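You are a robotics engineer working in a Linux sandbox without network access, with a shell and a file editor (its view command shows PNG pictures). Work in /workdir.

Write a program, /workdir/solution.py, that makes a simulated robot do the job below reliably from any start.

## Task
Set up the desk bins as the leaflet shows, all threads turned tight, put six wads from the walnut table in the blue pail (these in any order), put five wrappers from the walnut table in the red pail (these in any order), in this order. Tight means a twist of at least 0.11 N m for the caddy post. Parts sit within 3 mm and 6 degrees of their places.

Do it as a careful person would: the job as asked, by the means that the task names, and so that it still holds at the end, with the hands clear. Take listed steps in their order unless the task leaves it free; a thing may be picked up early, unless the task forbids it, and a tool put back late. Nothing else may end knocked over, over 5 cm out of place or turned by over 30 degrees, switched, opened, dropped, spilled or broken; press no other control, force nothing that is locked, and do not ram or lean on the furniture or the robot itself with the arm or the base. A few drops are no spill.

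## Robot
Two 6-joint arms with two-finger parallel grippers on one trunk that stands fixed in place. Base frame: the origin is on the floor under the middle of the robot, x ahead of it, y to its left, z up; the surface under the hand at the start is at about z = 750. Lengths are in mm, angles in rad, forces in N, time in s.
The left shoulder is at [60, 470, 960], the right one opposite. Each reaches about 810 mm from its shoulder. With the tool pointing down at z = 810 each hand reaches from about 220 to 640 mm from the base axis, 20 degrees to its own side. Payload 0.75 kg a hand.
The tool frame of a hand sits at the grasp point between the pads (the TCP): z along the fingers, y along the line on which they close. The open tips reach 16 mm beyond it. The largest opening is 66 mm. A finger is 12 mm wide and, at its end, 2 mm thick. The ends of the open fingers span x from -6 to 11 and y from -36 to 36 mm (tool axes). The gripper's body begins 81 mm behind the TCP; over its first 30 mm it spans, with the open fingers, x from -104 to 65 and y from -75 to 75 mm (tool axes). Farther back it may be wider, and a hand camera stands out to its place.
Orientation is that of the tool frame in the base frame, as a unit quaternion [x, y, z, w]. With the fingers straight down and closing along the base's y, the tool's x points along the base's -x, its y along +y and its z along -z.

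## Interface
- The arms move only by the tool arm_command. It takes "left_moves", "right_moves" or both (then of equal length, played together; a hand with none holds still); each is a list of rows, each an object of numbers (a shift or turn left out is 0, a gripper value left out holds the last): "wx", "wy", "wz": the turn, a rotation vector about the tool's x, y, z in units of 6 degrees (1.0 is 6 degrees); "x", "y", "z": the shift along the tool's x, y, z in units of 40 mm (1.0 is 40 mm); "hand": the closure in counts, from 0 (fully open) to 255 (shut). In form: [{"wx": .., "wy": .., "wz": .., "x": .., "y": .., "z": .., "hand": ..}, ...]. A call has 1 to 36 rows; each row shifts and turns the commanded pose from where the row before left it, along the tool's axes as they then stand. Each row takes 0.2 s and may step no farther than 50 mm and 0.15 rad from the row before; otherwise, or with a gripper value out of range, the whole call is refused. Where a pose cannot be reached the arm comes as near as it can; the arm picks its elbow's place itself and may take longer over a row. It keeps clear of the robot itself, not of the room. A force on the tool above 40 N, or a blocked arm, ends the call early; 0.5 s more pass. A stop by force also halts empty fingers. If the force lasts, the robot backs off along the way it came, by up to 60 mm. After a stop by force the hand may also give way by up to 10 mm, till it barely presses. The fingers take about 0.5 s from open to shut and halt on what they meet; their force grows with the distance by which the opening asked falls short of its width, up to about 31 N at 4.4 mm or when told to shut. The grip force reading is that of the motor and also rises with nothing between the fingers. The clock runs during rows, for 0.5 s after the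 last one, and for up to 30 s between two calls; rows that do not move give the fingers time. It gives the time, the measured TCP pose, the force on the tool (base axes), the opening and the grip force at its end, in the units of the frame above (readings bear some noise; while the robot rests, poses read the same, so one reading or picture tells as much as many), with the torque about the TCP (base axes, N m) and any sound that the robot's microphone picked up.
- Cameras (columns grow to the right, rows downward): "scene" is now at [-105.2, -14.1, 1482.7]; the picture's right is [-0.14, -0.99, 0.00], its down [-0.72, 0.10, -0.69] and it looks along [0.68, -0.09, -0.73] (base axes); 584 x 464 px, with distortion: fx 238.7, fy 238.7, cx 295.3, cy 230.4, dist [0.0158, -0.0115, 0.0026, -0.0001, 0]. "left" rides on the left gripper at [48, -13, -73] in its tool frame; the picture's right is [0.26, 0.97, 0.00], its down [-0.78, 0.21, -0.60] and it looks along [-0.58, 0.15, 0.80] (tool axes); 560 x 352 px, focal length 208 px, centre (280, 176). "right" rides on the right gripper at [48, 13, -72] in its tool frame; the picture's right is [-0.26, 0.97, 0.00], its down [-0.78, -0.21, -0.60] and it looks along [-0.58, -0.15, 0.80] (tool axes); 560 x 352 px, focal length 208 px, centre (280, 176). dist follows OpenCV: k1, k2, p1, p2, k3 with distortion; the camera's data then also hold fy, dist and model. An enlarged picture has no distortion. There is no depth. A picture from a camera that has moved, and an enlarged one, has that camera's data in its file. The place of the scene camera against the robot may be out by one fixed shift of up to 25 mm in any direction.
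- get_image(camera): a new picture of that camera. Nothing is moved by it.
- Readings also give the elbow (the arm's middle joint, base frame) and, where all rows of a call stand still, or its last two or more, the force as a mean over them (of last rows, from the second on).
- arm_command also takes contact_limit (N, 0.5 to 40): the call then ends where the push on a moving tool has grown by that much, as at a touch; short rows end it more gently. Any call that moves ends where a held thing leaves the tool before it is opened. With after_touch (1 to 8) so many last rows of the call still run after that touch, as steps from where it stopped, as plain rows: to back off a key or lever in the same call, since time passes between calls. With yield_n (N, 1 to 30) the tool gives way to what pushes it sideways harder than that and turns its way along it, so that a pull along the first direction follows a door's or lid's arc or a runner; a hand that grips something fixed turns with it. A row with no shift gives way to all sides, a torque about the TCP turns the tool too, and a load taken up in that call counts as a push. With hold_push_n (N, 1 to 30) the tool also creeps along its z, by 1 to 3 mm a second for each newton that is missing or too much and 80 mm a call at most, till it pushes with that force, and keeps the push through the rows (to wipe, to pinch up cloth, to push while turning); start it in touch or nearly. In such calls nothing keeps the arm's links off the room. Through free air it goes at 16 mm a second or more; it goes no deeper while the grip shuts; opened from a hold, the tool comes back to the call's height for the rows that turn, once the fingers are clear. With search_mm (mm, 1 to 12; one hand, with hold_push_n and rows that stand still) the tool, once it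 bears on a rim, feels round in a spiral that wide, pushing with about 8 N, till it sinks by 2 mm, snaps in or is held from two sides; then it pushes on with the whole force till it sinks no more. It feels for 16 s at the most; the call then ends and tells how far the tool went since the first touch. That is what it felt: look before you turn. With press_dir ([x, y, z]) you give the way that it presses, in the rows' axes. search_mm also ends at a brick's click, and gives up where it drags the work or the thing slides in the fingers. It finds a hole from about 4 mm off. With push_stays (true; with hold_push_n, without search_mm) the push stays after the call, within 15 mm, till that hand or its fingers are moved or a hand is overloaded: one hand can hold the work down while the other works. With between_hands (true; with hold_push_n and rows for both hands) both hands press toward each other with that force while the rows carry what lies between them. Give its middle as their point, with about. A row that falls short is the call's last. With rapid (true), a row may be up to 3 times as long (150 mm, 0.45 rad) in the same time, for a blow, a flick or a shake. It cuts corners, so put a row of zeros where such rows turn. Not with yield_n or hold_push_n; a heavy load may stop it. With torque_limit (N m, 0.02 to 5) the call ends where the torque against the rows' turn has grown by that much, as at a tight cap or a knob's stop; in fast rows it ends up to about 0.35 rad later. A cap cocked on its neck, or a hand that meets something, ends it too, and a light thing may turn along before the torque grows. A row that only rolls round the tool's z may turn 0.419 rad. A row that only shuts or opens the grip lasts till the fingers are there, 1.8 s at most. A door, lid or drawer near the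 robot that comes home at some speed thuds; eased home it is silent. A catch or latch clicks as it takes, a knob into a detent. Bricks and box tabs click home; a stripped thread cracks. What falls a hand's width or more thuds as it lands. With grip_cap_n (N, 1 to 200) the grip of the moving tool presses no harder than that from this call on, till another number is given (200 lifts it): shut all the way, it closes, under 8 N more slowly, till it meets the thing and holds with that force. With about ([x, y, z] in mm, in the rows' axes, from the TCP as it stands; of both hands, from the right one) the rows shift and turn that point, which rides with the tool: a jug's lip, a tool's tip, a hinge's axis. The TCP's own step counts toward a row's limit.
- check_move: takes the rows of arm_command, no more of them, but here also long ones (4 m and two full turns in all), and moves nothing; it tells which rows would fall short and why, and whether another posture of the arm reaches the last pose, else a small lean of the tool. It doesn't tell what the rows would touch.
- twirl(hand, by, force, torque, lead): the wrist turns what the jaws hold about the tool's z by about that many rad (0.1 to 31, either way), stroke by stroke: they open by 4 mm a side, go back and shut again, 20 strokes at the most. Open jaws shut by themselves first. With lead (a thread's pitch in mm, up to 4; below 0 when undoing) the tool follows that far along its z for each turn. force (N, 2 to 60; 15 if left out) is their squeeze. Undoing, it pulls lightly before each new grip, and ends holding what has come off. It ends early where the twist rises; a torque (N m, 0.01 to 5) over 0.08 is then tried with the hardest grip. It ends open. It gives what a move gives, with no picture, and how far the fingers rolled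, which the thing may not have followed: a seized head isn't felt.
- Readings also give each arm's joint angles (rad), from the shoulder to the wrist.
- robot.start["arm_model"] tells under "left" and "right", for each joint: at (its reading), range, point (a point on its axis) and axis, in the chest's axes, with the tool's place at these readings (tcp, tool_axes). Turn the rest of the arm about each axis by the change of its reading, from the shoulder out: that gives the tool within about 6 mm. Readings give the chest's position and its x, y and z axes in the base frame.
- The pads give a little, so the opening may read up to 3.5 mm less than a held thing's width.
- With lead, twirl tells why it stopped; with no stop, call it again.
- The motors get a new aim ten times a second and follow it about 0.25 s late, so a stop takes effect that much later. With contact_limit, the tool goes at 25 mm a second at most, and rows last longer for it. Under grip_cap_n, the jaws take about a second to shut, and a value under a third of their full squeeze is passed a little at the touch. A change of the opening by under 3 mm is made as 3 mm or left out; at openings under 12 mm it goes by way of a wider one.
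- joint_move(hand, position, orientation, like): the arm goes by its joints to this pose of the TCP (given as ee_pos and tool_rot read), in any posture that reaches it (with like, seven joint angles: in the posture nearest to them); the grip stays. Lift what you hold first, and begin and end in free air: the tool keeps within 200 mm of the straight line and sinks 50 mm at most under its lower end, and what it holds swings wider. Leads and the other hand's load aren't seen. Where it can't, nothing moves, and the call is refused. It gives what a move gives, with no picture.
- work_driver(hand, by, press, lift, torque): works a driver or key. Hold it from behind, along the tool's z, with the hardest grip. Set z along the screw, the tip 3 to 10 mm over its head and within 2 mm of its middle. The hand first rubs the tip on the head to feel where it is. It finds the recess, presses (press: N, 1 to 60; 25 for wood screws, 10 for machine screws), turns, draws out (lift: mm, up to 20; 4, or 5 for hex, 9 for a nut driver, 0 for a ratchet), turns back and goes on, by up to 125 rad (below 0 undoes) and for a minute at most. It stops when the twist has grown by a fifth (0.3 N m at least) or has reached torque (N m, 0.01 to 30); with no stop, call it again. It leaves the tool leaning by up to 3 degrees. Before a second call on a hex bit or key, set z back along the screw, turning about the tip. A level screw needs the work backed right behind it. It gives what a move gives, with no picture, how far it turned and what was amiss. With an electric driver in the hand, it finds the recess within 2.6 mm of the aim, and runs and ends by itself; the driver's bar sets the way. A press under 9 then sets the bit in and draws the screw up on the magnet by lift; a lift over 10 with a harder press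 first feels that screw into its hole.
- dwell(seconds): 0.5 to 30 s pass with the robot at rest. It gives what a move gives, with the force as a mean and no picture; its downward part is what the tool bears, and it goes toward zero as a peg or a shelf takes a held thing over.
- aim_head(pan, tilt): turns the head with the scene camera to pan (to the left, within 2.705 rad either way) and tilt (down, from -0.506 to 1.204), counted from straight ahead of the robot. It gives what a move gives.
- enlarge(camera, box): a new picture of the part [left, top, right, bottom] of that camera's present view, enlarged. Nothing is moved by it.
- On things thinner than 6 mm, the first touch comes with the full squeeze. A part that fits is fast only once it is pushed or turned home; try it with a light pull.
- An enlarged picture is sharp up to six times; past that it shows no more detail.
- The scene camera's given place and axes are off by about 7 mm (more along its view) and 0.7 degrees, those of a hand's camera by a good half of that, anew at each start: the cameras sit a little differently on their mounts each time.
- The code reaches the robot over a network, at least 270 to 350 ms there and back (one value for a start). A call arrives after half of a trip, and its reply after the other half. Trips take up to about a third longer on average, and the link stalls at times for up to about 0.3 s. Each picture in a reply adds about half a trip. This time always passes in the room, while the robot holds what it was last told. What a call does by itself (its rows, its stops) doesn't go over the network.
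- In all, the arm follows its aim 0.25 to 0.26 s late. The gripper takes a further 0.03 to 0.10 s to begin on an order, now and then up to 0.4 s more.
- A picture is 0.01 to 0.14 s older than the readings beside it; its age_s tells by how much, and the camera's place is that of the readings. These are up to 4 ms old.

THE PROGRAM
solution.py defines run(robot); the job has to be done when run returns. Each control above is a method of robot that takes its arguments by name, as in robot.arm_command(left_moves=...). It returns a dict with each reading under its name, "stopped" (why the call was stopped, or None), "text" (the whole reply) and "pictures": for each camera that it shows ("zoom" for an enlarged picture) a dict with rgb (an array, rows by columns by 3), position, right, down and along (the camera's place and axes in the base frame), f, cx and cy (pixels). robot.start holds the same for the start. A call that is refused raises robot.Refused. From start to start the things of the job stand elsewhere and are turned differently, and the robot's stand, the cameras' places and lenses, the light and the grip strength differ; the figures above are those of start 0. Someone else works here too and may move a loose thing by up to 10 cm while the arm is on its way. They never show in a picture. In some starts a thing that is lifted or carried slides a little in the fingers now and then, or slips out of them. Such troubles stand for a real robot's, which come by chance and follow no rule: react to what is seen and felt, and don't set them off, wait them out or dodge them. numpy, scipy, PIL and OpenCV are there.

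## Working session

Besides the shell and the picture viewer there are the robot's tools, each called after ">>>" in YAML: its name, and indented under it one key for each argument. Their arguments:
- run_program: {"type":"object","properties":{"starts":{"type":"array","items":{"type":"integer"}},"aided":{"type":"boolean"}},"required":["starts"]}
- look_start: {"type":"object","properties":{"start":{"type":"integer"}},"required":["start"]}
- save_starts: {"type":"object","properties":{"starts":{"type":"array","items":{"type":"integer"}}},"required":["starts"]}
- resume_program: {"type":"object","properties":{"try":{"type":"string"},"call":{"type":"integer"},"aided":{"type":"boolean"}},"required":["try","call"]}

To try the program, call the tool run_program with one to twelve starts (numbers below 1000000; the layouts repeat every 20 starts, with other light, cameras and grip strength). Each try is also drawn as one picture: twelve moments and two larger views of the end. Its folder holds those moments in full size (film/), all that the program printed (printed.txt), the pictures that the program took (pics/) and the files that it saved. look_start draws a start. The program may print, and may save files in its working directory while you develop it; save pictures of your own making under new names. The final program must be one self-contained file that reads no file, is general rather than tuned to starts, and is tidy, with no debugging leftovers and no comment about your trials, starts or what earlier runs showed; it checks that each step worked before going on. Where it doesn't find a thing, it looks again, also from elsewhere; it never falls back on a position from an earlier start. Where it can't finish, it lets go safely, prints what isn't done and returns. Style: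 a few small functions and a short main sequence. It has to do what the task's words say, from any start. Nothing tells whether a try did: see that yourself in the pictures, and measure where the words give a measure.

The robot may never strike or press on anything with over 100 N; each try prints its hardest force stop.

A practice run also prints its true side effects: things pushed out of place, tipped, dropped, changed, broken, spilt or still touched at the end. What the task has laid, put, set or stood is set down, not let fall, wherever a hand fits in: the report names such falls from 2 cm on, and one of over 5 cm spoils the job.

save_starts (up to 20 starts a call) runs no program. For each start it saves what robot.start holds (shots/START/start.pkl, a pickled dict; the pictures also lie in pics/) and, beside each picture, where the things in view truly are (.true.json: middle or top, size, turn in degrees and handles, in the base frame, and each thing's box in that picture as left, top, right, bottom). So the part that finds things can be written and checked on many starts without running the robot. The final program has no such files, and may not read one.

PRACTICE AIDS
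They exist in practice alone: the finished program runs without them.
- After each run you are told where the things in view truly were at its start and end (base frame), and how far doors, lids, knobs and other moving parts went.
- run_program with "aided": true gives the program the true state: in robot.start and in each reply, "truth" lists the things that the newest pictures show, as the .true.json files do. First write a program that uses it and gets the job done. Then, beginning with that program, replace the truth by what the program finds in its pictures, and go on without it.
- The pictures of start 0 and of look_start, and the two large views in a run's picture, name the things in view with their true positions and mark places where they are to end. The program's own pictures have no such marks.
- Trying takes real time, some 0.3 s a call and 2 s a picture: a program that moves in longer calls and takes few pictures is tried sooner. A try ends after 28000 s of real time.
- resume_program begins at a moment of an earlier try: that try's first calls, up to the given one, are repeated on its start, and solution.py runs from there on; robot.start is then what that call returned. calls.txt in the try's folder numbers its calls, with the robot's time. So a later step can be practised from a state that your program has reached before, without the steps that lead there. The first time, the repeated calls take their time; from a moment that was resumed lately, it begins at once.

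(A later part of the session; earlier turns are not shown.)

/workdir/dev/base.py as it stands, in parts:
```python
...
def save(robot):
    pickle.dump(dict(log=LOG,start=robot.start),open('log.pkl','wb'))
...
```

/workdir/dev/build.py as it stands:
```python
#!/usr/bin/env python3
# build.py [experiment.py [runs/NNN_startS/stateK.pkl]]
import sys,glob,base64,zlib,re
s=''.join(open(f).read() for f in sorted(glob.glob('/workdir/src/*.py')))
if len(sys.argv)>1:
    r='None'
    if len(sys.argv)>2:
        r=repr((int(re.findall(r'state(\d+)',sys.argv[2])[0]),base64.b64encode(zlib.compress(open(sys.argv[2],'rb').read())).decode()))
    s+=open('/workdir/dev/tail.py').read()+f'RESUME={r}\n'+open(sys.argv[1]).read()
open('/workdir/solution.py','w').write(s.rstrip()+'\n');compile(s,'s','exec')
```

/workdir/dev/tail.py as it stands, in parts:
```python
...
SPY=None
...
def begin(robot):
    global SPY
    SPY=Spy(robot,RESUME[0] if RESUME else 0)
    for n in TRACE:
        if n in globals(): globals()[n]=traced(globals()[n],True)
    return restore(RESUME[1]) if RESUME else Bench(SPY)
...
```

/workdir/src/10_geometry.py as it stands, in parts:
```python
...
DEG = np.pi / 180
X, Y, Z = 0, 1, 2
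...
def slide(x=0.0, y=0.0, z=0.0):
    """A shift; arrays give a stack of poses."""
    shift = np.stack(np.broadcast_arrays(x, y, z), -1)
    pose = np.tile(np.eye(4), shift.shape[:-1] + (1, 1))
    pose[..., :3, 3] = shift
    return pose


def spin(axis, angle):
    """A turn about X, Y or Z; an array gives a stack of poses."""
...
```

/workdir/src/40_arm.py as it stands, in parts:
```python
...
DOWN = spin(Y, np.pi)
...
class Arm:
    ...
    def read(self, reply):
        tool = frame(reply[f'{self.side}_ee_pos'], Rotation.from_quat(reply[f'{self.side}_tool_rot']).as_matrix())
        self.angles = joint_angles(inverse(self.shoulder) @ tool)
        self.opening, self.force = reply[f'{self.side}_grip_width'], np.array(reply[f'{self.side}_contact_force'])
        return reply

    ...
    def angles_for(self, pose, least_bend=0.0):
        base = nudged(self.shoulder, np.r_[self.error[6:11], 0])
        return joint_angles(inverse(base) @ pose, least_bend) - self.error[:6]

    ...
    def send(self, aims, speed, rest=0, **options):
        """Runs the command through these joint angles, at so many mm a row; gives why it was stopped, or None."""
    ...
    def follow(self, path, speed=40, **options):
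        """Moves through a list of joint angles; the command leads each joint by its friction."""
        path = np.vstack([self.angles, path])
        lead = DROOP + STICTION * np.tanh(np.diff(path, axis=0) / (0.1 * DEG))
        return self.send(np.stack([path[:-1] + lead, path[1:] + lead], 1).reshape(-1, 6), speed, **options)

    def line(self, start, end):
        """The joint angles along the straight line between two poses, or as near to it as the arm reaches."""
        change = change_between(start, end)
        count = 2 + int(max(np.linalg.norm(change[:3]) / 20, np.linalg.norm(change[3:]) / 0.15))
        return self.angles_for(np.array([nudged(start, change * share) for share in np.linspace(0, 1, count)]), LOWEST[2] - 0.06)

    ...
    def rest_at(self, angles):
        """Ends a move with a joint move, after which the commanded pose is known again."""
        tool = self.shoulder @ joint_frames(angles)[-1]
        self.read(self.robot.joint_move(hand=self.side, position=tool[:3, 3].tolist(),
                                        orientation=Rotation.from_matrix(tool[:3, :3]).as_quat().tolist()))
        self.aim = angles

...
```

>>> run_program:
  starts: [0,7]

```text
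start 0: the program ran to its end; ended at 137 s after 87 calls; force stops 0; side effects: none; picture: runs/010_start0/film.png
truly, at the start (base frame, mm): bin caddy middle [580.0, -99.0, 765.0], turned -88.0 degrees; blue pail middle [664.0, 139.0, 810.0], turned 90.0 degrees; blue sign middle [516.0, -536.0, 779.0], turned -112.0 degrees; red pail middle [629.0, -343.0, 810.0], turned 171.0 degrees; red sign middle [484.0, -523.0, 779.0], turned -112.0 degrees; caddy post middle [549.0, -549.0, 834.0], turned 68.0 degrees; carrying knob middle [599.0, 267.0, 767.0], turned -85.0 degrees; yellow pail ring middle [749.0, 300.0, 758.0], turned -24.0 degrees; green pail ring middle [684.0, -509.0, 758.0], turned 98.0 degrees; wad middle [388.0, -365.0, 763.0], turned -69.0 degrees; wad middle [368.0, 16.0, 763.0], turned -30.0 degrees; wad middle [478.0, -347.0, 763.0], turned -31.0 degrees; wad middle [297.0, -339.0, 762.0], turned -31.0 degrees; wad middle [430.0, 150.0, 761.0], turned -76.0 degrees; wad middle [348.0, 145.0, 762.0], turned 12.0 degrees; wrapper middle [702.0, -218.0, 760.0], turned 90.0 degrees
truly, at the end (base frame, mm): bin caddy middle [580.0, -99.0, 765.0], turned -88.0 degrees; blue pail middle [664.0, 139.0, 810.0], turned 90.0 degrees; blue sign middle [516.0, -536.0, 779.0], turned -112.0 degrees; red pail middle [629.0, -343.0, 810.0], turned 171.0 degrees; red sign middle [484.0, -523.0, 779.0], turned -112.0 degrees; caddy post middle [549.0, -549.0, 834.0], turned 68.0 degrees; carrying knob middle [599.0, 267.0, 767.0], turned -85.0 degrees; yellow pail ring middle [749.0, 300.0, 758.0], turned -24.0 degrees; green pail ring middle [684.0, -509.0, 758.0], turned 98.0 degrees; wad middle [388.0, -365.0, 763.0], turned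 -69.0 degrees; wad middle [368.0, 16.0, 763.0], turned -30.0 degrees; wad middle [478.0, -347.0, 763.0], turned -31.0 degrees; wad middle [297.0, -339.0, 762.0], turned -31.0 degrees; wad middle [430.0, 150.0, 761.0], turned -76.0 degrees; wad middle [348.0, 145.0, 762.0], turned 12.0 degrees; wrapper middle [702.0, -218.0, 760.0], turned 90.0 degrees
[49] left 5 [ 0.2  0.2 -0.2 -1.  -1.1 -0.9] [-6.6 -4.8 -1.4] [-0.  -0.2] [ 3.4 -3.3 -5.8]
[49] right 5 [-0.7  0.3 -0.   1.9 -0.7  1.8] [-5.1 -7.4 -0. ] [-0.1 -0.3] [-2.3  1.7  2.6]
[81] 230 every row is in reach
[82] 215 every row is in reach
[83] 200 right hand would fall short: row 1 (row 1: the arm would meet the robot's body; short by 8.0 mm and 0.0 rad; no clear posture reaches the last pose from here; it does with the tool turned by [-0.017, 
[84] 185 right hand would fall short: row 1 (row 1: the arm would meet the robot's body; short by 20.0 mm and 0.0 rad; no clear posture reaches the last pose from here)
[85] 170 right hand would fall short: row 1 (row 1: the arm would meet the robot's body; short by 35.0 mm and 0.0 rad; no clear posture reaches the last pose from here)

start 7: the program ran to its end; ended at 138 s after 87 calls; force stops 0; side effects: none; picture: runs/010_start7/film.png
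truly, at the start (base frame, mm): bin caddy middle [610.0, -118.0, 765.0], turned -90.0 degrees; blue pail middle [613.0, 124.0, 810.0], turned -83.0 degrees; blue sign middle [416.0, -510.0, 779.0], turned -65.0 degrees; red pail middle [559.0, -351.0, 810.0], turned 179.0 degrees; red sign middle [384.0, -525.0, 779.0], turned -65.0 degrees; caddy post middle [448.0, -495.0, 834.0], turned 115.0 degrees; carrying knob middle [292.0, -16.0, 767.0], turned 162.0 degrees; yellow pail ring middle [744.0, 298.0, 758.0], turned 163.0 degrees; green pail ring middle [685.0, -541.0, 758.0], turned 146.0 degrees; wad middle [371.0, 25.0, 763.0], turned 140.0 degrees; wad middle [422.0, 138.0, 763.0], turned -146.0 degrees; wad middle [310.0, -293.0, 763.0], turned 75.0 degrees; wad middle [392.0, 293.0, 762.0], turned -84.0 degrees; wad middle [489.0, 64.0, 761.0], turned -12.0 degrees; wad middle [439.0, -301.0, 762.0], turned -151.0 degrees; wrapper middle [459.0, -158.0, 760.0], turned -77.0 degrees
truly, at the end (base frame, mm): bin caddy middle [610.0, -118.0, 765.0], turned -90.0 degrees; blue pail middle [613.0, 124.0, 810.0], turned -83.0 degrees; blue sign middle [416.0, -510.0, 779.0], turned -65.0 degrees; red pail middle [559.0, -351.0, 810.0], turned 179.0 degrees; red sign middle [384.0, -525.0, 779.0], turned -65.0 degrees; caddy post middle [448.0, -495.0, 834.0], turned 115.0 degrees; carrying knob middle [292.0, -16.0, 767.0], turned 162.0 degrees; yellow pail ring middle [744.0, 298.0, 758.0], turned 163.0 degrees; green pail ring middle [685.0, -541.0, 758.0], turned 146.0 degrees; wad middle [371.0, 25.0, 763.0], turned 140.0 degrees; wad middle [422.0, 138.0, 763.0], turned -146.0 degrees; wad middle [310.0, -293.0, 763.0], turned 75.0 degrees; wad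 middle [392.0, 293.0, 762.0], turned -84.0 degrees; wad middle [489.0, 64.0, 761.0], turned -12.0 degrees; wad middle [439.0, -301.0, 762.0], turned -151.0 degrees; wrapper middle [459.0, -158.0, 760.0], turned -77.0 degrees
[49] left 5 [-0.6 -0.2 -0.4  0.1 -2.5  3.6] [-6.7 16.3 -2. ] [-0.1  0.4] [ 2.6  1.4 -1.2]
[49] right 5 [-0.3  0.5  0.1  0.2  1.2 -1.2] [ 2.1 12.4  2.5] [-0.  -0.2] [ 2.1  1.1 -2. ]
[81] 230 every row is in reach
[82] 215 every row is in reach
[83] 200 right hand would fall short: row 1 (row 1: the arm would meet the robot's body; short by 9.0 mm and 0.0 rad; no clear posture reaches the last pose from here; it does with the tool turned by [-0.192, 
[84] 185 right hand would fall short: row 1 (row 1: the arm would meet the robot's body; short by 21.0 mm and 0.0 rad; no clear posture reaches the last pose from here)
[85] 170 right hand would fall short: row 1 (row 1: the arm would meet the robot's body; short by 34.0 mm and 0.0 rad; no clear posture reaches the last pose from here)
```

```bash
cd /workdir; cut -c1-170 runs/010_start0/trace.txt | grep -v "> travel" | sed -n 1,200p; ls runs/010_start0 | head -30
```

```text
[1]    arm_c l n=17  p=[ 278.7  518.9 1078.1] F=[2.7 1.  2.5] w=66.0 t=4.1 left joints allow a turn about the tool's z of: [2.793, -3.142]
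[2]    joint l n=0  p=[ 277.9  519.2 1075.4] F=[-3.  -0.9 -3.2] w=66.0 t=5.2
[3]    arm_c r n=6  p=[ 279.8 -519.2 1079.7] F=[ 4.4 -1.   1.7] w=66.0 t=7.5 right joints allow a turn about the tool's z of: [3.142, -2.793]
[4]    joint r n=0  p=[ 279.7 -519.4 1079.4] F=[-0.4  0.9  0.8] w=66.0 t=8.6
[5]    aim_h r n=0 {'pan': 0, 'tilt': 0.85} p=[ 279.6 -520.5 1078.7] F=[0.8 0.  1.1] w=66.0 t=10.1
[10]   fit caddy <[ 578.6 -105.1  765.3] y-88.3 t0.6> d [-15.    1.   15.3   0.6   0.2   0.6] share 0.96
[14]    arm_c l n=1  p=[ 278.9  519.5 1076.7] F=[-0.2 -0.6  1. ] w=36.0 t=16.5 left joints allow a turn about the tool's z of: [2.793, -3.142]
[16]    arm_c l n=1  p=[ 278.8  519.9 1076.7] F=[-0.5 -0.3 -0.4] w=49.9 t=18.1 left joints allow a turn about the tool's z of: [2.793, -3.142]
[18]    arm_c l n=1  p=[ 278.8  519.9 1076.7] F=[-1.7  0.1 -0.8] w=66.0 t=19.9 left joints allow a turn about the tool's z of: [2.793, -3.142]
[19] > calibrate left 5 60
[20]    arm_c l n=19  p=[531.3  21.1 952. ] F=[-5.7  4.  -0.8] w=66.0 t=25.4 left joints allow a turn about the tool's z of: [5.585, -0.349]
[21]   fit caddy <[579.  -95.7 745.5] y-89.7 t1.7> d [-1.1 -4.  -4.5  1.7 -0.3 -1.4] share 0.96
[22]    arm_c l n=15  p=[365.1 -90.3 888.9] F=[-1.7  8.2 -0.8] w=66.0 t=29.9 left joints allow a turn about the tool's z of: [5.236, -0.698]
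[23]   fit caddy <[ 576.2 -106.6  747.4] y-88.8 t0.6> d [ 6.3  1.5 -2.6 -0.5  0.4 -0.5] share 0.95
[24]    arm_c l n=21  p=[406.6  22.7 928.3] F=[ 1.9 -5.7 -1.1] w=66.0 t=35.6 left joints allow a turn about the tool's z of: [2.793, -3.316]
[25]   fit caddy <[ 580.4 -102.8  749.2] y-88.0 t0.2> d [ 0.6 -0.6 -0.8  0.2  0.2  0.4] share 1.00
[26]    arm_c l n=8  p=[535.7  62.1 897.6] F=[-4.2  4.2 -0.4] w=66.0 t=38.7 left joints allow a turn about the tool's z of: [1.745, -4.363]
[27]   fit caddy <[ 578.4 -104.6  749.7] y-88.4 t0.1> d [-0.2  0.5 -0.3 -0.1 -0.  -0.1] share 0.97
[28]    arm_c l n=16  p=[487.7 -92.1 849.7] F=[-4.5  8.4  1.1] w=66.0 t=43.4 left joints allow a turn about the tool's z of: [0.698, -5.236]
[29]   fit caddy <[ 578.5 -105.8  750.4] y-88.3 t0.3> d [-0.1 -0.7  0.4 -0.1 -0.3 -0. ] share 0.97
[29] > park left
[30]    arm_c l n=27  p=[ 281.8  520.4 1079.8] F=[3.  1.  2.1] w=66.0 t=50.2 left joints allow a turn about the tool's z of: [2.793, -3.142]
[31]    joint l n=0  p=[ 280.4  520.5 1077.7] F=[2.7 1.6 1.8] w=66.0 t=51.3
[32]    arm_c r n=1  p=[ 278.9 -520.2 1076.8] F=[-1.2  0.9 -0.8] w=36.0 t=52.6 right joints allow a turn about the tool's z of: [3.142, -2.793]
[34]    arm_c r n=1  p=[ 278.9 -520.2 1076.9] F=[-0.2  0.4 -2.1] w=49.9 t=54.1 right joints allow a turn about the tool's z of: [3.142, -2.793]
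[36]    arm_c r n=1  p=[ 279.  -520.2 1076.9] F=[-0.6 -0.4 -0.6] w=66.0 t=55.8 right joints allow a turn about the tool's z of: [3.142, -2.793]
[37] > calibrate right 5 60
[38]    arm_c r n=27  p=[ 486.9 -137.3  921.7] F=[-1.7 -2.2  0.1] w=66.0 t=62.8 right joints allow a turn about the tool's z of: [5.585, -0.524]
[39]   fit caddy <[582.5 -99.2 750.3] y-85.6 t2.9> d [-1.3  2.6  0.3 -2.6 -1.4 -3.3] share 0.84
[40]    arm_c r n=7  p=[428.6   3.4 875. ] F=[-3.8 -7.5  1. ] w=66.0 t=65.7 right joints allow a turn about the tool's z of: [5.411, -0.524]
[41]   fit caddy <[ 580.3 -103.7  755.5] y-87.2 t1.2> d [-3.4  1.6  5.5  1.1  0.5  1.2] share 0.86
[42]    arm_c r n=32  p=[ 468.5 -222.2  859.9] F=[1.1 0.3 0.9] w=66.0 t=73.7 right joints allow a turn about the tool's z of: [3.84, -2.269]
[43]   fit caddy <[ 580.1 -102.9  750.2] y-88.5 t0.5> d [-0.2 -0.5  0.2 -0.1 -0.5 -0.1] share 0.95
[44]    arm_c r n=7  p=[ 405.3 -140.5  873.5] F=[-1.  -1.5 -0.6] w=66.0 t=76.6 right joints allow a turn about the tool's z of: [1.222, -4.712]
[45]   fit caddy <[ 580.  -107.4  750.2] y-88.9 t0.7> d [ 1.3 -2.3  0.2 -0.5 -0.5 -0.5] share 0.95
[46]    arm_c r n=18  p=[ 576.3 -126.5  866.9] F=[-8.6 -4.9 -0.9] w=66.0 t=81.7 right joints allow a turn about the tool's z of: [0.175, -5.76]
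[47]   fit caddy <[ 578.3 -105.4  748.7] y-88.4 t0.3> d [-0.4 -0.3 -1.3 -0.3  0.1 -0.1] share 0.97
[47] > park right
[48]    arm_c r n=18  p=[ 281.2 -519.3 1078.6] F=[ 3.2 -1.7  1.2] w=66.0 t=86.9 right joints allow a turn about the tool's z of: [3.142, -2.793]
[49]    joint r n=0  p=[ 280.1 -519.6 1077.7] F=[ 1.6 -0.1  0.8] w=66.0 t=87.9
[49] checkpoint ready 49
[49] ## left 5 [ 0.2  0.2 -0.2 -1.  -1.1 -0.9] [-6.6 -4.8 -1.4] [-0.  -0.2] [ 3.4 -3.3 -5.8]
[49] ## right 5 [-0.7  0.3 -0.   1.9 -0.7  1.8] [-5.1 -7.4 -0. ] [-0.1 -0.3] [-2.3  1.7  2.6]
[50]    arm_c r n=14  p=[349.9 -77.9 897.2] F=[-3.3 -4.6 -0.5] w=66.0 t=91.6 right joints allow a turn about the tool's z of: [2.094, -3.84]
[51]    arm_c r n=2  p=[354.8 -74.7 900.7] F=[-2.3 -4.2 -0.9] w=66.0 t=92.9 right joints allow a turn about the tool's z of: [2.094, -3.84]
[52]    arm_c r n=2  p=[354.5 -75.7 899. ] F=[2.7 2.7 1.1] w=66.0 t=94.2 right joints allow a turn about the tool's z of: [2.094, -3.84]
[53]    arm_c r n=2  p=[353.6 -76.7 898.9] F=[0.6 1.5 0.9] w=66.0 t=95.4 right joints allow a turn about the tool's z of: [2.094, -3.84]
[54]    arm_c r n=2  p=[352.9 -75.8 899.1] F=[-1.5 -2.1 -1.2] w=66.0 t=96.6 right joints allow a turn about the tool's z of: [2.094, -3.84]
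[55]    arm_c r n=2  p=[353.6 -73.8 900.8] F=[-2.7 -2.8 -1.4] w=66.0 t=97.9 right joints allow a turn about the tool's z of: [2.094, -3.84]
[55]   settle [-4.1 -3.2 -4.1 -0.8  0.7  0.2] -> [-0.3  0.9 -0.4  0.1  0.1 -0.1] 5
[56]    arm_c r n=5  p=[351.1 -76.4 845. ] F=[0.2 0.6 2.5] w=66.0 t=99.8 right joints allow a turn about the tool's z of: [2.094, -3.84]
[57]    arm_c r n=2  p=[352.6 -77.4 844.8] F=[-1.6 -1.2 -0.6] w=66.0 t=101.0 right joints allow a turn about the tool's z of: [2.094, -3.84]
[58]    arm_c r n=2  p=[353.6 -75.  847.1] F=[ 2.5  2.4 -1.4] w=66.0 t=102.2 right joints allow a turn about the tool's z of: [2.094, -3.84]
[59]    arm_c r n=2  p=[352.4 -75.1 847.8] F=[ 0.2  0.6 -2.4] w=66.0 t=103.5 right joints allow a turn about the tool's z of: [2.094, -3.84]
[60]    arm_c r n=2  p=[353.5 -73.8 850.8] F=[ 1.1  2.1 -1.7] w=66.0 t=104.8 right joints allow a turn about the tool's z of: [2.094, -3.84]
[60]   settle [-2.5 -2.1 -6.2 -0.5  0.7 -0.2] -> [-0.1  0.5 -0.4 -0.   0.1 -0. ] 4
[61]    arm_c r n=2  p=[354.7 -76.  844.2] F=[-3.2 -4.7  0.2] w=66.0 t=106.1 right joints allow a turn about the tool's z of: [2.094, -3.84]
[62]    arm_c r n=2  p=[356.2 -74.1 847.1] F=[-0.4 -0.6 -1.6] w=66.0 t=107.5 right joints allow a turn about the tool's z of: [2.094, -3.84]
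[63]    arm_c r n=2  p=[356.8 -72.5 848.7] F=[ 0.1  0.  -1.9] w=66.0 t=108.7 right joints allow a turn about the tool's z of: [2.094, -3.84]
[64]    arm_c r n=2  p=[354.8 -73.6 848.1] F=[ 3.6  4.3 -1.4] w=66.0 t=110.0 right joints allow a turn about the tool's z of: [2.094, -3.84]
[65]    arm_c r n=2  p=[354.2 -73.5 848.7] F=[ 2.3  3.  -1.9] w=66.0 t=111.3 right joints allow a turn about the tool's z of: [2.094, -3.84]
[66]    arm_c r n=2  p=[355.8 -73.3 850.2] F=[ 0.1  1.3 -2.9] w=66.0 t=112.5 right joints allow a turn about the tool's z of: [2.094, -3.84]
[66]   settle [-1.8 -3.8 -7.1 -0.6  0.6 -0. ] -> [-0.8 -1.  -1.  -0.2  0.2 -0. ] 5
[67]    arm_c r n=2  p=[352.6 -70.9 850.6] F=[ 0.3  0.4 -1. ] w=66.0 t=113.8 right joints allow a turn about the tool's z of: [2.094, -3.84]
[68]    arm_c r n=2  p=[352.1 -71.4 850.8] F=[-0.1 -0.5 -0.8] w=66.0 t=115.0 right joints allow a turn about the tool's z of: [2.094, -3.84]
[69]    arm_c r n=2  p=[352.5 -71.1 851.6] F=[ 0.2 -0.9 -2.6] w=66.0 t=116.3 right joints allow a turn about the tool's z of: [2.094, -3.84]
[70]    arm_c r n=2  p=[354.  -69.5 853.8] F=[ 1.3  2.4 -1.6] w=66.0 t=117.5 right joints allow a turn about the tool's z of: [2.094, -3.84]
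[71]    arm_c r n=2  p=[354.2 -69.1 855. ] F=[ 3.6  5.6 -1.2] w=66.0 t=118.8 right joints allow a turn about the tool's z of: [2.094, -3.84]
[72]    arm_c r n=2  p=[353.5 -71.2 854. ] F=[-1.3 -1.6  1.3] w=66.0 t=120.0 right joints allow a turn about the tool's z of: [2.094, -3.84]
[72]   settle [-1.  -0.6 -3.7 -0.3  0.2 -0. ] -> [-0.1 -0.9 -0.2 -0.   0.1  0.2] 5
[73]    arm_c r n=3  p=[351.3 -73.7 816.6] F=[1.2 0.4 1.2] w=66.0 t=121.5 right joints allow a turn about the tool's z of: [2.094, -3.84]
[74]    arm_c r n=2  p=[351.9 -72.8 817.3] F=[ 0.7  0.6 -1.3] w=66.0 t=122.7 right joints allow a turn about the tool's z of: [2.094, -3.84]
[75]    arm_c r n=2  p=[352.5 -70.8 819.3] F=[-1.4 -2.6 -1.4] w=66.0 t=124.0 right joints allow a turn about the tool's z of: [2.094, -3.84]
[76]    arm_c r n=2  p=[353.5 -69.3 820.6] F=[-1.  -2.  -0.7] w=66.0 t=125.2 right joints allow a turn about the tool's z of: [2.094, -3.84]
[77]    arm_c r n=2  p=[351.5 -71.8 817.8] F=[3.9 4.4 0.2] w=66.0 t=126.4 right joints allow a turn about the tool's z of: [2.094, -3.84]
[78]    arm_c r n=2  p=[352.  -72.3 817.9] F=[-0.5 -0.4 -1.5] w=66.0 t=127.7 right joints allow a turn about the tool's z of: [2.094, -3.84]
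[78]   settle [-2.  -3.7 -4.7 -0.5  0.5  0.2] -> [-1.4 -2.3 -3.4 -0.7  0.1 -0.4] 5
[79]    arm_c r n=5  p=[350.8 -73.8 869.7] F=[ 0.3  0.1 -2.5] w=66.0 t=129.5 right joints allow a turn about the tool's z of: [2.094, -3.84]
[80]    arm_c r n=2  p=[353.3 -70.8 881.8] F=[-0.2  0.8 -2.6] w=66.0 t=130.8 right joints allow a turn about the tool's z of: [2.094, -3.84]
[80]   settle [ -3.   -3.3 -11.6  -1.4   0.7   0.2] -> [-0.5 -0.3  0.6 -0.   0.3 -0.1] 1
[81] ## 230 every row is in reach
[82] ## 215 every row is in reach
[83] ## 200 right hand would fall short: row 1 (row 1: the arm would meet the robot's body; short by 8.0 mm and 0.0 rad; no clear posture reaches the last pose from here;
[84] ## 185 right hand would fall short: row 1 (row 1: the arm would meet the robot's body; short by 20.0 mm and 0.0 rad; no clear posture reaches the last pose from here
[85] ## 170 right hand would fall short: row 1 (row 1: the arm would meet the robot's body; short by 35.0 mm and 0.0 rad; no clear posture reaches the last pose from here
[85] > park
[86]    arm_c r n=14  p=[ 281.2 -519.1 1080. ] F=[ 3.3 -0.6  1.6] w=66.0 t=136.1 right joints allow a turn about the tool's z of: [3.142, -2.793]
[87]    joint r n=0  p=[ 279.8 -519.8 1079.1] F=[ 1.3 -0.5  3.5] w=66.0 t=137.1
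calls.txt
film
film.png
fit0010_0.jpg
fit0021_0.jpg
fit0023_0.jpg
fit0025_0.jpg
fit0027_0.jpg
fit0029_0.jpg
fit0039_0.jpg
fit0041_0.jpg
fit0043_0.jpg
fit0045_0.jpg
fit0047_0.jpg
pics
printed.txt
solution.py
state49.pkl
trace.txt
```

```bash
cd /workdir; cat dev/kin.py | head -20; cat > dev/x2.py <<'E'
def run(robot):
    b=begin(robot);A=b.right;D=[]
    rng=np.random.default_rng(1)
    def rec(tag):
        r=SPY.last;D.append(dict(tag=tag,t=r['time_s'],aim=A.aim.copy(),q=A.angles.copy(),raw=np.array(r['right_joint angles']),F=A.force))
    for pi,p in enumerate((slide(350,-80,900)@DOWN, slide(380,-400,880)@DOWN@spin(Z,1.5), slide(690,-400,1000)@DOWN@spin(Y,-.6))):
        g=A.angles_for(p);A.follow([g]);A.rest_at(g);rec((pi,'sync'))
        for k in range(14):
            A.send([g+rng.uniform(-1,1,6)*DEG*np.array([.6,1.2,1.2,1,1,1])],30);rec((pi,'step'))
            if k<3:
                for w in (.5,1,2,4): A.read(SPY.dwell(seconds=w));rec((pi,'dwell'))
        a=A.aim.copy();way=np.ones(6)
        for k in range(24):
            if k in(8,): way=-way
            a=a+way*DEG*.15;A.send([a],30);rec((pi,'ramp'))
    pickle.dump(D,open('D.pkl','wb'))
E
sed -i "s/extra=\[l for l in r\['text'\].split('\\\\n') if not l.startswith(('left_'/extra=[l for l in r['text'].split('\\\\n') if not l.startswith(('left joints','right joints','left_'/" dev/tail.py; grep -n "extra=" dev/tail.py; dev/build.py dev/x2.py
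```

```text
class Kin:
    def __init__(s,start,side):
        m=start['arm_model'][side];s.side=side;s.j=[0,1,3,4,5,6];ch=np.array([0,0,960.])
        s.q0=np.array(m['at'])[s.j];s.lim=np.array(m['range'])[s.j];s.pt=np.array(m['point'])[s.j]+ch
        s.ax=np.array(m['axis'])[s.j];s.ax/=np.linalg.norm(s.ax,axis=1)[:,None]
        s.p0=np.array(m['tcp'])+ch;s.R0=Rot.from_matrix(np.array(m['tool_axes']).T).as_matrix()
    def fk(s,q,full=False):
        R=np.eye(3);t=np.zeros(3);A=[];P=[]
        for k in range(6):
            A.append(R@s.ax[k]);P.append(R@s.pt[k]+t)
            D=rotv(s.ax[k]*(q[k]-s.q0[k]));t=t+R@(s.pt[k]-D@s.pt[k]);R=R@D
        p=R@s.p0+t;R=R@s.R0
        return (p,R,np.array(A),np.array(P)) if full else (p,R)
    def ik(s,p,R,q):
        q=np.array(q,float)
        for it in range(60):
            p1,R1,A,P=s.fk(q,True)
            e=np.r_[p-p1,200*Rot.from_matrix(R@R1.T).as_rotvec()]
            if np.linalg.norm(e)<0.05: return q
            J=np.vstack([np.cross(A,p1-P).T,200*A.T])
19:                extra=[l for l in r['text'].split('\n') if not l.startswith(('left joints','right joints','left_','right_','time_s','chest','head','truth'))]
```

>>> run_program:
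  starts: [0,7]

```text
start 0: the program crashed; ended at 3 s after 2 calls; force stops 0; side effects: none; picture: runs/011_start0/film.png
truly, at the start (base frame, mm): bin caddy middle [580.0, -99.0, 765.0], turned -88.0 degrees; blue pail middle [664.0, 139.0, 810.0], turned 90.0 degrees; blue sign middle [516.0, -536.0, 779.0], turned -112.0 degrees; red pail middle [629.0, -343.0, 810.0], turned 171.0 degrees; red sign middle [484.0, -523.0, 779.0], turned -112.0 degrees; caddy post middle [549.0, -549.0, 834.0], turned 68.0 degrees; carrying knob middle [599.0, 267.0, 767.0], turned -85.0 degrees; yellow pail ring middle [749.0, 300.0, 758.0], turned -24.0 degrees; green pail ring middle [684.0, -509.0, 758.0], turned 98.0 degrees; wad middle [388.0, -365.0, 763.0], turned -69.0 degrees; wad middle [368.0, 16.0, 763.0], turned -30.0 degrees; wad middle [478.0, -347.0, 763.0], turned -31.0 degrees; wad middle [297.0, -339.0, 762.0], turned -31.0 degrees; wad middle [430.0, 150.0, 761.0], turned -76.0 degrees; wad middle [348.0, 145.0, 762.0], turned 12.0 degrees; wrapper middle [702.0, -218.0, 760.0], turned 90.0 degrees
truly, at the end (base frame, mm): bin caddy middle [580.0, -99.0, 765.0], turned -88.0 degrees; blue pail middle [664.0, 139.0, 810.0], turned 90.0 degrees; blue sign middle [516.0, -536.0, 779.0], turned -112.0 degrees; red pail middle [629.0, -343.0, 810.0], turned 171.0 degrees; red sign middle [484.0, -523.0, 779.0], turned -112.0 degrees; caddy post middle [549.0, -549.0, 834.0], turned 68.0 degrees; carrying knob middle [599.0, 267.0, 767.0], turned -85.0 degrees; yellow pail ring middle [749.0, 300.0, 758.0], turned -24.0 degrees; green pail ring middle [684.0, -509.0, 758.0], turned 98.0 degrees; wad middle [388.0, -365.0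, 763.0], turned -69.0 degrees; blue pail top [664.0, 139.0, 754.0], turned 90.0 degrees; wad middle [368.0, 16.0, 763.0], turned -30.0 degrees; wad middle [478.0, -347.0, 763.0], turned -31.0 degrees; wad middle [297.0, -339.0, 762.0], turned -31.0 degrees; wad middle [430.0, 150.0, 761.0], turned -76.0 degrees; wad middle [348.0, 145.0, 762.0], turned 12.0 degrees
Traceback (most recent call last):
  File "solution.py", line 1016, in run
    g=A.angles_for(p);A.follow([g]);A.rest_at(g);rec((pi,'sync'))
                                    ~~~~~~~~~^^^
  File "solution.py", line 627, in rest_at
    self.read(self.robot.joint_move(hand=self.side, position=tool[:3, 3].tolist(),
              ~~~~~~~~~~~~~~~~~~~~~^^^^^^^^^^^^^^^^^^^^^^^^^^^^^^^^^^^^^^^^^^^^^^^
  File "solution.py", line 929, in call
    r=f(**k);s.last=r
Refused: it found no way there; nothing moved

start 7: the program ran to its end; ended at 233 s after 156 calls; force stops 0; side effects: none; picture: runs/011_start7/film.png
truly, at the start (base frame, mm): bin caddy middle [610.0, -118.0, 765.0], turned -90.0 degrees; blue pail middle [613.0, 124.0, 810.0], turned -83.0 degrees; blue sign middle [416.0, -510.0, 779.0], turned -65.0 degrees; red pail middle [559.0, -351.0, 810.0], turned 179.0 degrees; red sign middle [384.0, -525.0, 779.0], turned -65.0 degrees; caddy post middle [448.0, -495.0, 834.0], turned 115.0 degrees; carrying knob middle [292.0, -16.0, 767.0], turned 162.0 degrees; yellow pail ring middle [744.0, 298.0, 758.0], turned 163.0 degrees; green pail ring middle [685.0, -541.0, 758.0], turned 146.0 degrees; wad middle [371.0, 25.0, 763.0], turned 140.0 degrees; wad middle [422.0, 138.0, 763.0], turned -146.0 degrees; wad middle [310.0, -293.0, 763.0], turned 75.0 degrees;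 wad middle [392.0, 293.0, 762.0], turned -84.0 degrees; wad middle [489.0, 64.0, 761.0], turned -12.0 degrees; wad middle [439.0, -301.0, 762.0], turned -151.0 degrees; wrapper middle [459.0, -158.0, 760.0], turned -77.0 degrees
truly, at the end (base frame, mm): bin caddy middle [610.0, -118.0, 765.0], turned -90.0 degrees; blue pail middle [613.0, 124.0, 810.0], turned -83.0 degrees; blue sign middle [416.0, -510.0, 779.0], turned -65.0 degrees; red pail middle [587.0, -399.0, 810.0], turned 179.0 degrees; red sign middle [384.0, -525.0, 779.0], turned -65.0 degrees; caddy post middle [448.0, -495.0, 834.0], turned 115.0 degrees; carrying knob middle [292.0, -16.0, 767.0], turned 162.0 degrees; yellow pail ring middle [744.0, 298.0, 758.0], turned 163.0 degrees; green pail ring middle [685.0, -541.0, 758.0], turned 146.0 degrees; wad middle [371.0, 25.0, 763.0], turned 140.0 degrees; wad middle [422.0, 138.0, 763.0], turned -146.0 degrees; wad middle [310.0, -293.0, 763.0], turned 75.0 degrees; wad middle [392.0, 293.0, 762.0], turned -84.0 degrees; wad middle [489.0, 64.0, 761.0], turned -12.0 degrees; wad middle [439.0, -301.0, 762.0], turned -151.0 degrees; wrapper middle [459.0, -158.0, 760.0], turned -77.0 degrees
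```

```bash
cd /workdir; python3 - <<'E'
import pickle,numpy as np
np.set_printoptions(suppress=True,linewidth=200,precision=2)
D=pickle.load(open('runs/011_start7/D.pkl','rb'));DEG=np.pi/180
print(D[0]['raw'],D[0]['q'])
from PIL import Image,ImageDraw
W=Image.new('RGB',(1650,1080),'white');d=ImageDraw.Draw(W)
for pi in range(3):
    E=[e for e in D if e['tag'][0]==pi];a=np.array([e['aim'] for e in E])/DEG;q=np.array([e['q'] for e in E])/DEG
    for j in range(6):
        X=lambda k:pi*550+10+k*10;Y=lambda v:j*180+90-(v-a[0,j])*32
        for v in(-2,-1,0,1,2): d.line([X(0),Y(a[0,j]+v),X(51),Y(a[0,j]+v)],fill='#ddd')
        for arr,c in((a,'blue'),(q,'red')):
            d.line([(X(k),Y(v)) for k,v in enumerate(arr[:,j])],fill=c)
            for k,v in enumerate(arr[:,j]): d.ellipse([X(k)-2,Y(v)-2,X(k)+2,Y(v)+2],fill=c)
W.save('/tmp/m.png')
E
```

```text
[ 0.93  0.53  0.    1.36 -0.    1.26  0.93] [ 0.93  0.72  1.17 -0.    1.26  0.93]
```

View /tmp/m.png

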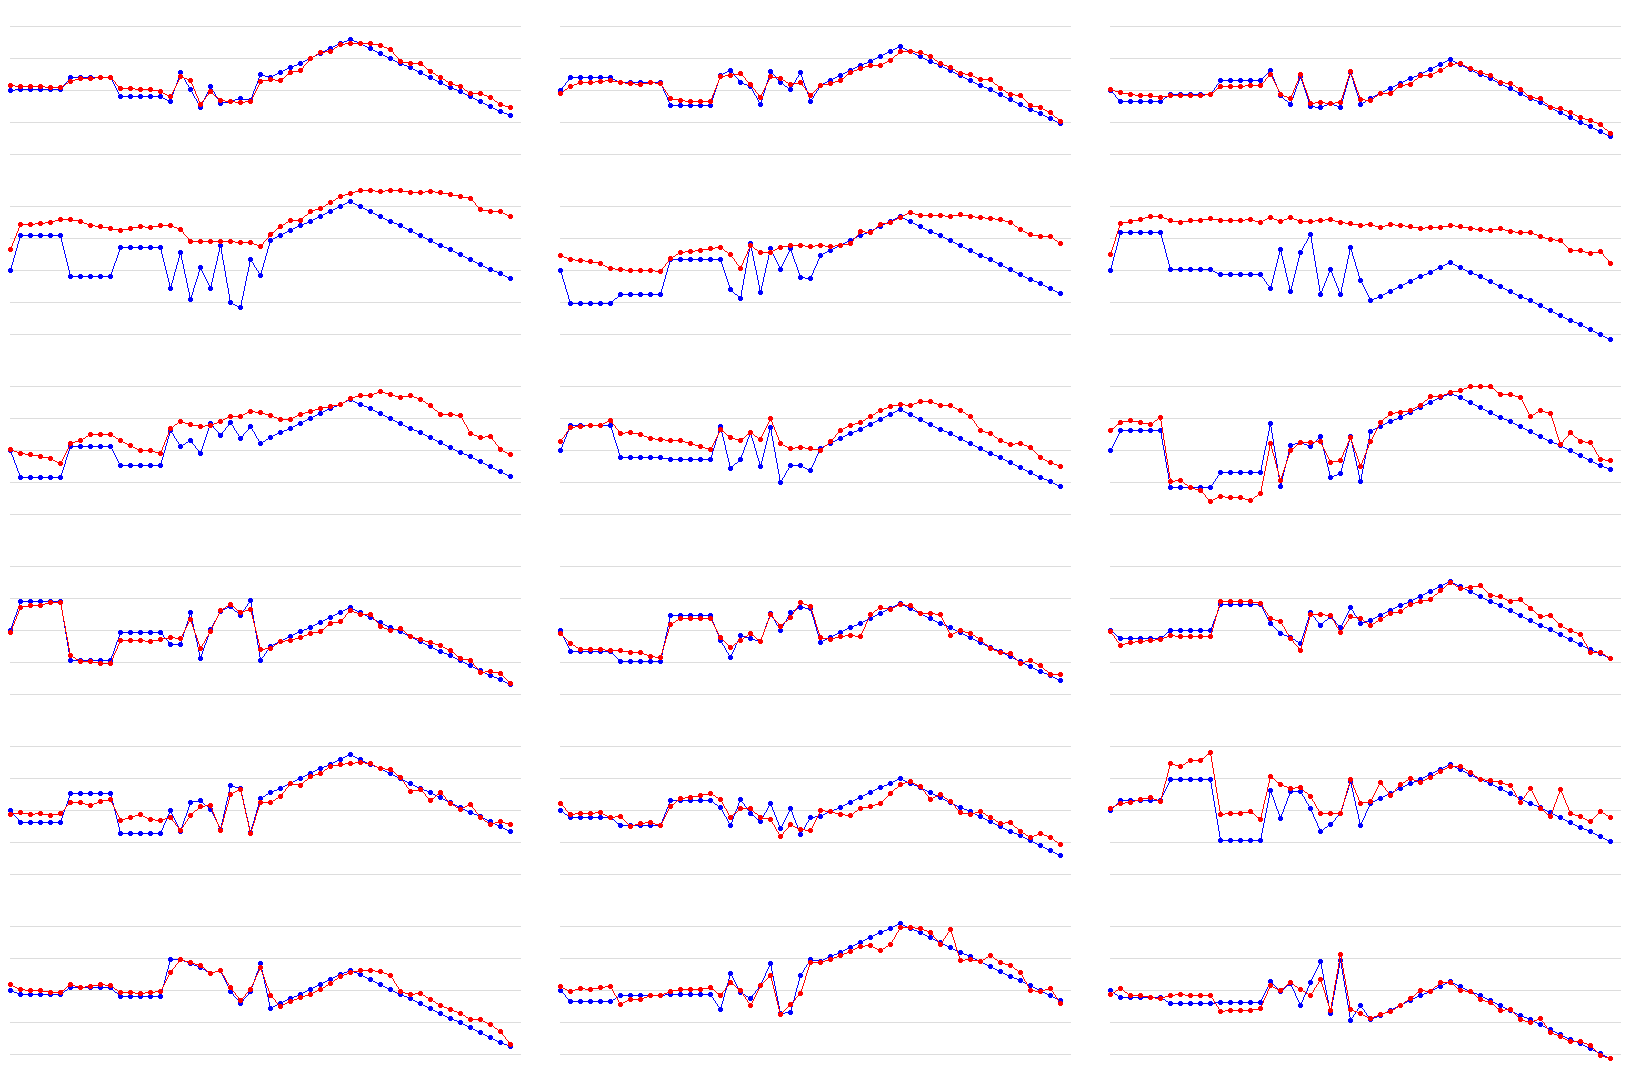

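```bash
cd /workdir; python3 - <<'E'
import pickle,numpy as np
np.set_printoptions(suppress=True,linewidth=200,precision=2)
D=pickle.load(open('runs/011_start7/D.pkl','rb'));DEG=np.pi/180
raw=np.array([e['raw'] for e in D])[:,[0,1,3,4,5,6]];q=np.array([e['q'] for e in D]);a=np.array([e['aim'] for e in D])
off=np.median(raw-q,0);print(off/DEG, off*1000)
for pi in range(3):
    m=np.array([e['tag'][0]==pi for e in D]);print(pi,(raw-q-off)[m].std(0)/DEG,(raw-q-off)[m].mean(0)/DEG)
r=raw-off
for k in list(range(0,16))+list(range(102,112)): print(D[k]['tag'],D[k]['t'],(r-a)[k]/DEG,(q-a)[k]/DEG,D[k]['F'])
from PIL import Image,ImageDraw
W=Image.new('RGB',(1650,1080),'white');d=ImageDraw.Draw(W)
for pi in range(3):
    m=np.array([e['tag'][0]==pi for e in D]);A=a[m]/DEG;Q=r[m]/DEG
    for j in range(6):
        X=lambda k:pi*550+10+k*10;Y=lambda v:j*180+90-(v-A[0,j])*32
        for v in(-2,-1,0,1,2): d.line([X(0),Y(A[0,j]+v),X(51),Y(A[0,j]+v)],fill='#ddd')
        for arr,c in((A,'blue'),(Q,'red')):
            d.line([(X(k),Y(v)) for k,v in enumerate(arr[:,j])],fill=c)
            for k,v in enumerate(arr[:,j]): d.ellipse([X(k)-2,Y(v)-2,X(k)+2,Y(v)+2],fill=c)
W.save('/tmp/m.png')
E
```

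```text
[ -0.01 -11.21  11.21   0.03   0.03  -0.06] [  -0.25 -195.73  195.59    0.53    0.57   -1.05]
0 [0.04 0.05 0.07 0.07 0.08 0.07] [ 0.01  0.   -0.01  0.01  0.02 -0.01]
1 [0.05 0.04 0.05 0.06 0.07 0.07] [-0.01 -0.03  0.03  0.03 -0.03 -0.04]
2 [0.04 0.05 0.1  0.08 0.1  0.08] [ 0.01  0.01 -0.05 -0.04  0.06  0.01]
(0, 'sync') 3.2 [ 0.16  0.62  0.03 -0.14 -0.08  0.21] [ 0.14  0.63  0.02 -0.09 -0.14  0.17] [0.2 0.  1.7]
(0, 'step') 4.3 [ 0.15  0.34  0.77 -0.13  0.3   0.13] [ 0.1   0.33  0.74 -0.19  0.29  0.16] [-4.1 -3.8  0.1]
(0, 'dwell') 5.6 [ 0.15  0.34  0.71 -0.13  0.3   0.13] [ 0.09  0.34  0.71 -0.12  0.22  0.13] [-2.7 -4.8  0.2]
(0, 'dwell') 7.5 [ 0.15  0.46  0.6  -0.13  0.3   0.13] [ 0.1   0.38  0.64 -0.12  0.25  0.13] [-2.6 -4.1  0.1]
(0, 'dwell') 10.4 [ 0.15  0.46  0.49 -0.13  0.3   0.13] [ 0.06  0.39  0.59 -0.05  0.19  0.07] [-1.8 -3.1  0.4]
(0, 'dwell') 15.2 [ 0.15  0.51  0.37 -0.13  0.3   0.08] [ 0.06  0.48  0.42 -0.05  0.28  0.08] [-1.2 -3.2  0.4]
(0, 'step') 16.3 [-0.17  1.81  0.14  0.23 -0.3  -0.1 ] [-0.13  1.79  0.07  0.14 -0.27  0.1 ] [ 4.3  4.7 -0.7]
(0, 'dwell') 17.6 [-0.06  1.75  0.14 -0.   -0.19  0.02] [-0.04  1.72  0.17 -0.03 -0.28  0.01] [ 2.8  4.8 -0.7]
(0, 'dwell') 19.5 [-0.06  1.75  0.2  -0.   -0.19  0.02] [-0.03  1.62  0.36 -0.03 -0.36  0.03] [ 3.6  4.3 -0.9]
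(0, 'dwell') 22.4 [-0.06  1.64  0.2  -0.   -0.19  0.02] [ 0.01  1.58  0.38 -0.1  -0.25  0.08] [ 3.1  4.  -0.9]
(0, 'dwell') 27.2 [-0.06  1.53  0.31 -0.06 -0.07  0.02] [-0.01  1.51  0.37 -0.1  -0.17  0.07] [ 1.9  3.5 -1.5]
(0, 'step') 28.3 [ 0.25  0.62  0.73 -0.22  0.54  0.12] [ 0.24  0.54  0.77 -0.24  0.4   0.11] [-2.6 -4.2 -0.5]
(0, 'dwell') 29.6 [ 0.25  0.62  0.62 -0.11  0.54  0.12] [ 0.25  0.61  0.6  -0.24  0.49  0.11] [-2.5 -3.3  0.5]
(0, 'dwell') 31.5 [ 0.25  0.62  0.5  -0.11  0.48  0.12] [ 0.22  0.68  0.45 -0.24  0.58  0.09] [-2.5 -2.9  0.2]
(0, 'dwell') 34.3 [ 0.25  0.62  0.39 -0.11  0.48  0.12] [ 0.23  0.65  0.45 -0.27  0.44  0.11] [-2.2 -3.   0.5]
(0, 'dwell') 39.2 [ 0.14  0.73  0.33 -0.11  0.48  0.12] [ 0.17  0.7   0.35 -0.19  0.4   0.14] [-2.3 -2.7  0.5]
(2, 'sync') 158.8 [-0.02  0.49  0.57 -0.05  0.18 -0.15] [ 0.02  0.49  0.62 -0.05  0.04 -0.16] [-0.8 -0.9  0.7]
(2, 'step') 159.9 [ 0.29  0.29  0.24 -0.11 -0.05  0.15] [ 0.28  0.27  0.25 -0.21 -0.07  0.29] [ 1.  -0.2  2.1]
(2, 'dwell') 161.3 [ 0.29  0.29  0.24 -0.11 -0.05  0.09] [ 0.2   0.35  0.3  -0.11 -0.06  0.07] [-0.9 -0.8  1.8]
(2, 'dwell') 163.1 [ 0.17  0.41  0.35 -0.11 -0.05  0.09] [ 0.2   0.41  0.24 -0.09  0.04  0.05] [-1.6 -0.7  0.6]
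(2, 'dwell') 166.0 [ 0.17  0.41  0.35 -0.11 -0.05  0.09] [ 0.18  0.5   0.18 -0.05  0.11  0.01] [-2.  -0.2  1.3]
(2, 'dwell') 170.8 [ 0.17  0.52  0.41 -0.11  0.07  0.09] [ 0.12  0.51  0.41 -0.01 -0.02 -0.04] [-1.3 -0.9  0.6]
(2, 'step') 171.9 [-0.05  1.57  0.01 -0.21  0.61  0.28] [-0.04  1.55  0.17 -0.17  0.51  0.26] [-3.6 -0.6 -1.6]
(2, 'dwell') 173.3 [-0.05  1.57  0.01 -0.21  0.61  0.28] [-0.02  1.49  0.21 -0.2   0.42  0.29] [-4.1 -0.4 -1.4]
(2, 'dwell') 175.1 [-0.05  1.57 -0.1  -0.21  0.73  0.28] [-0.03  1.53 -0.02 -0.19  0.6   0.26] [-4.2 -0.7 -0.9]
(2, 'dwell') 178.0 [-0.05  1.57 -0.22 -0.21  0.73  0.28] [-0.02  1.52 -0.12 -0.2   0.6   0.26] [-2.8 -0.1 -1.9]
```

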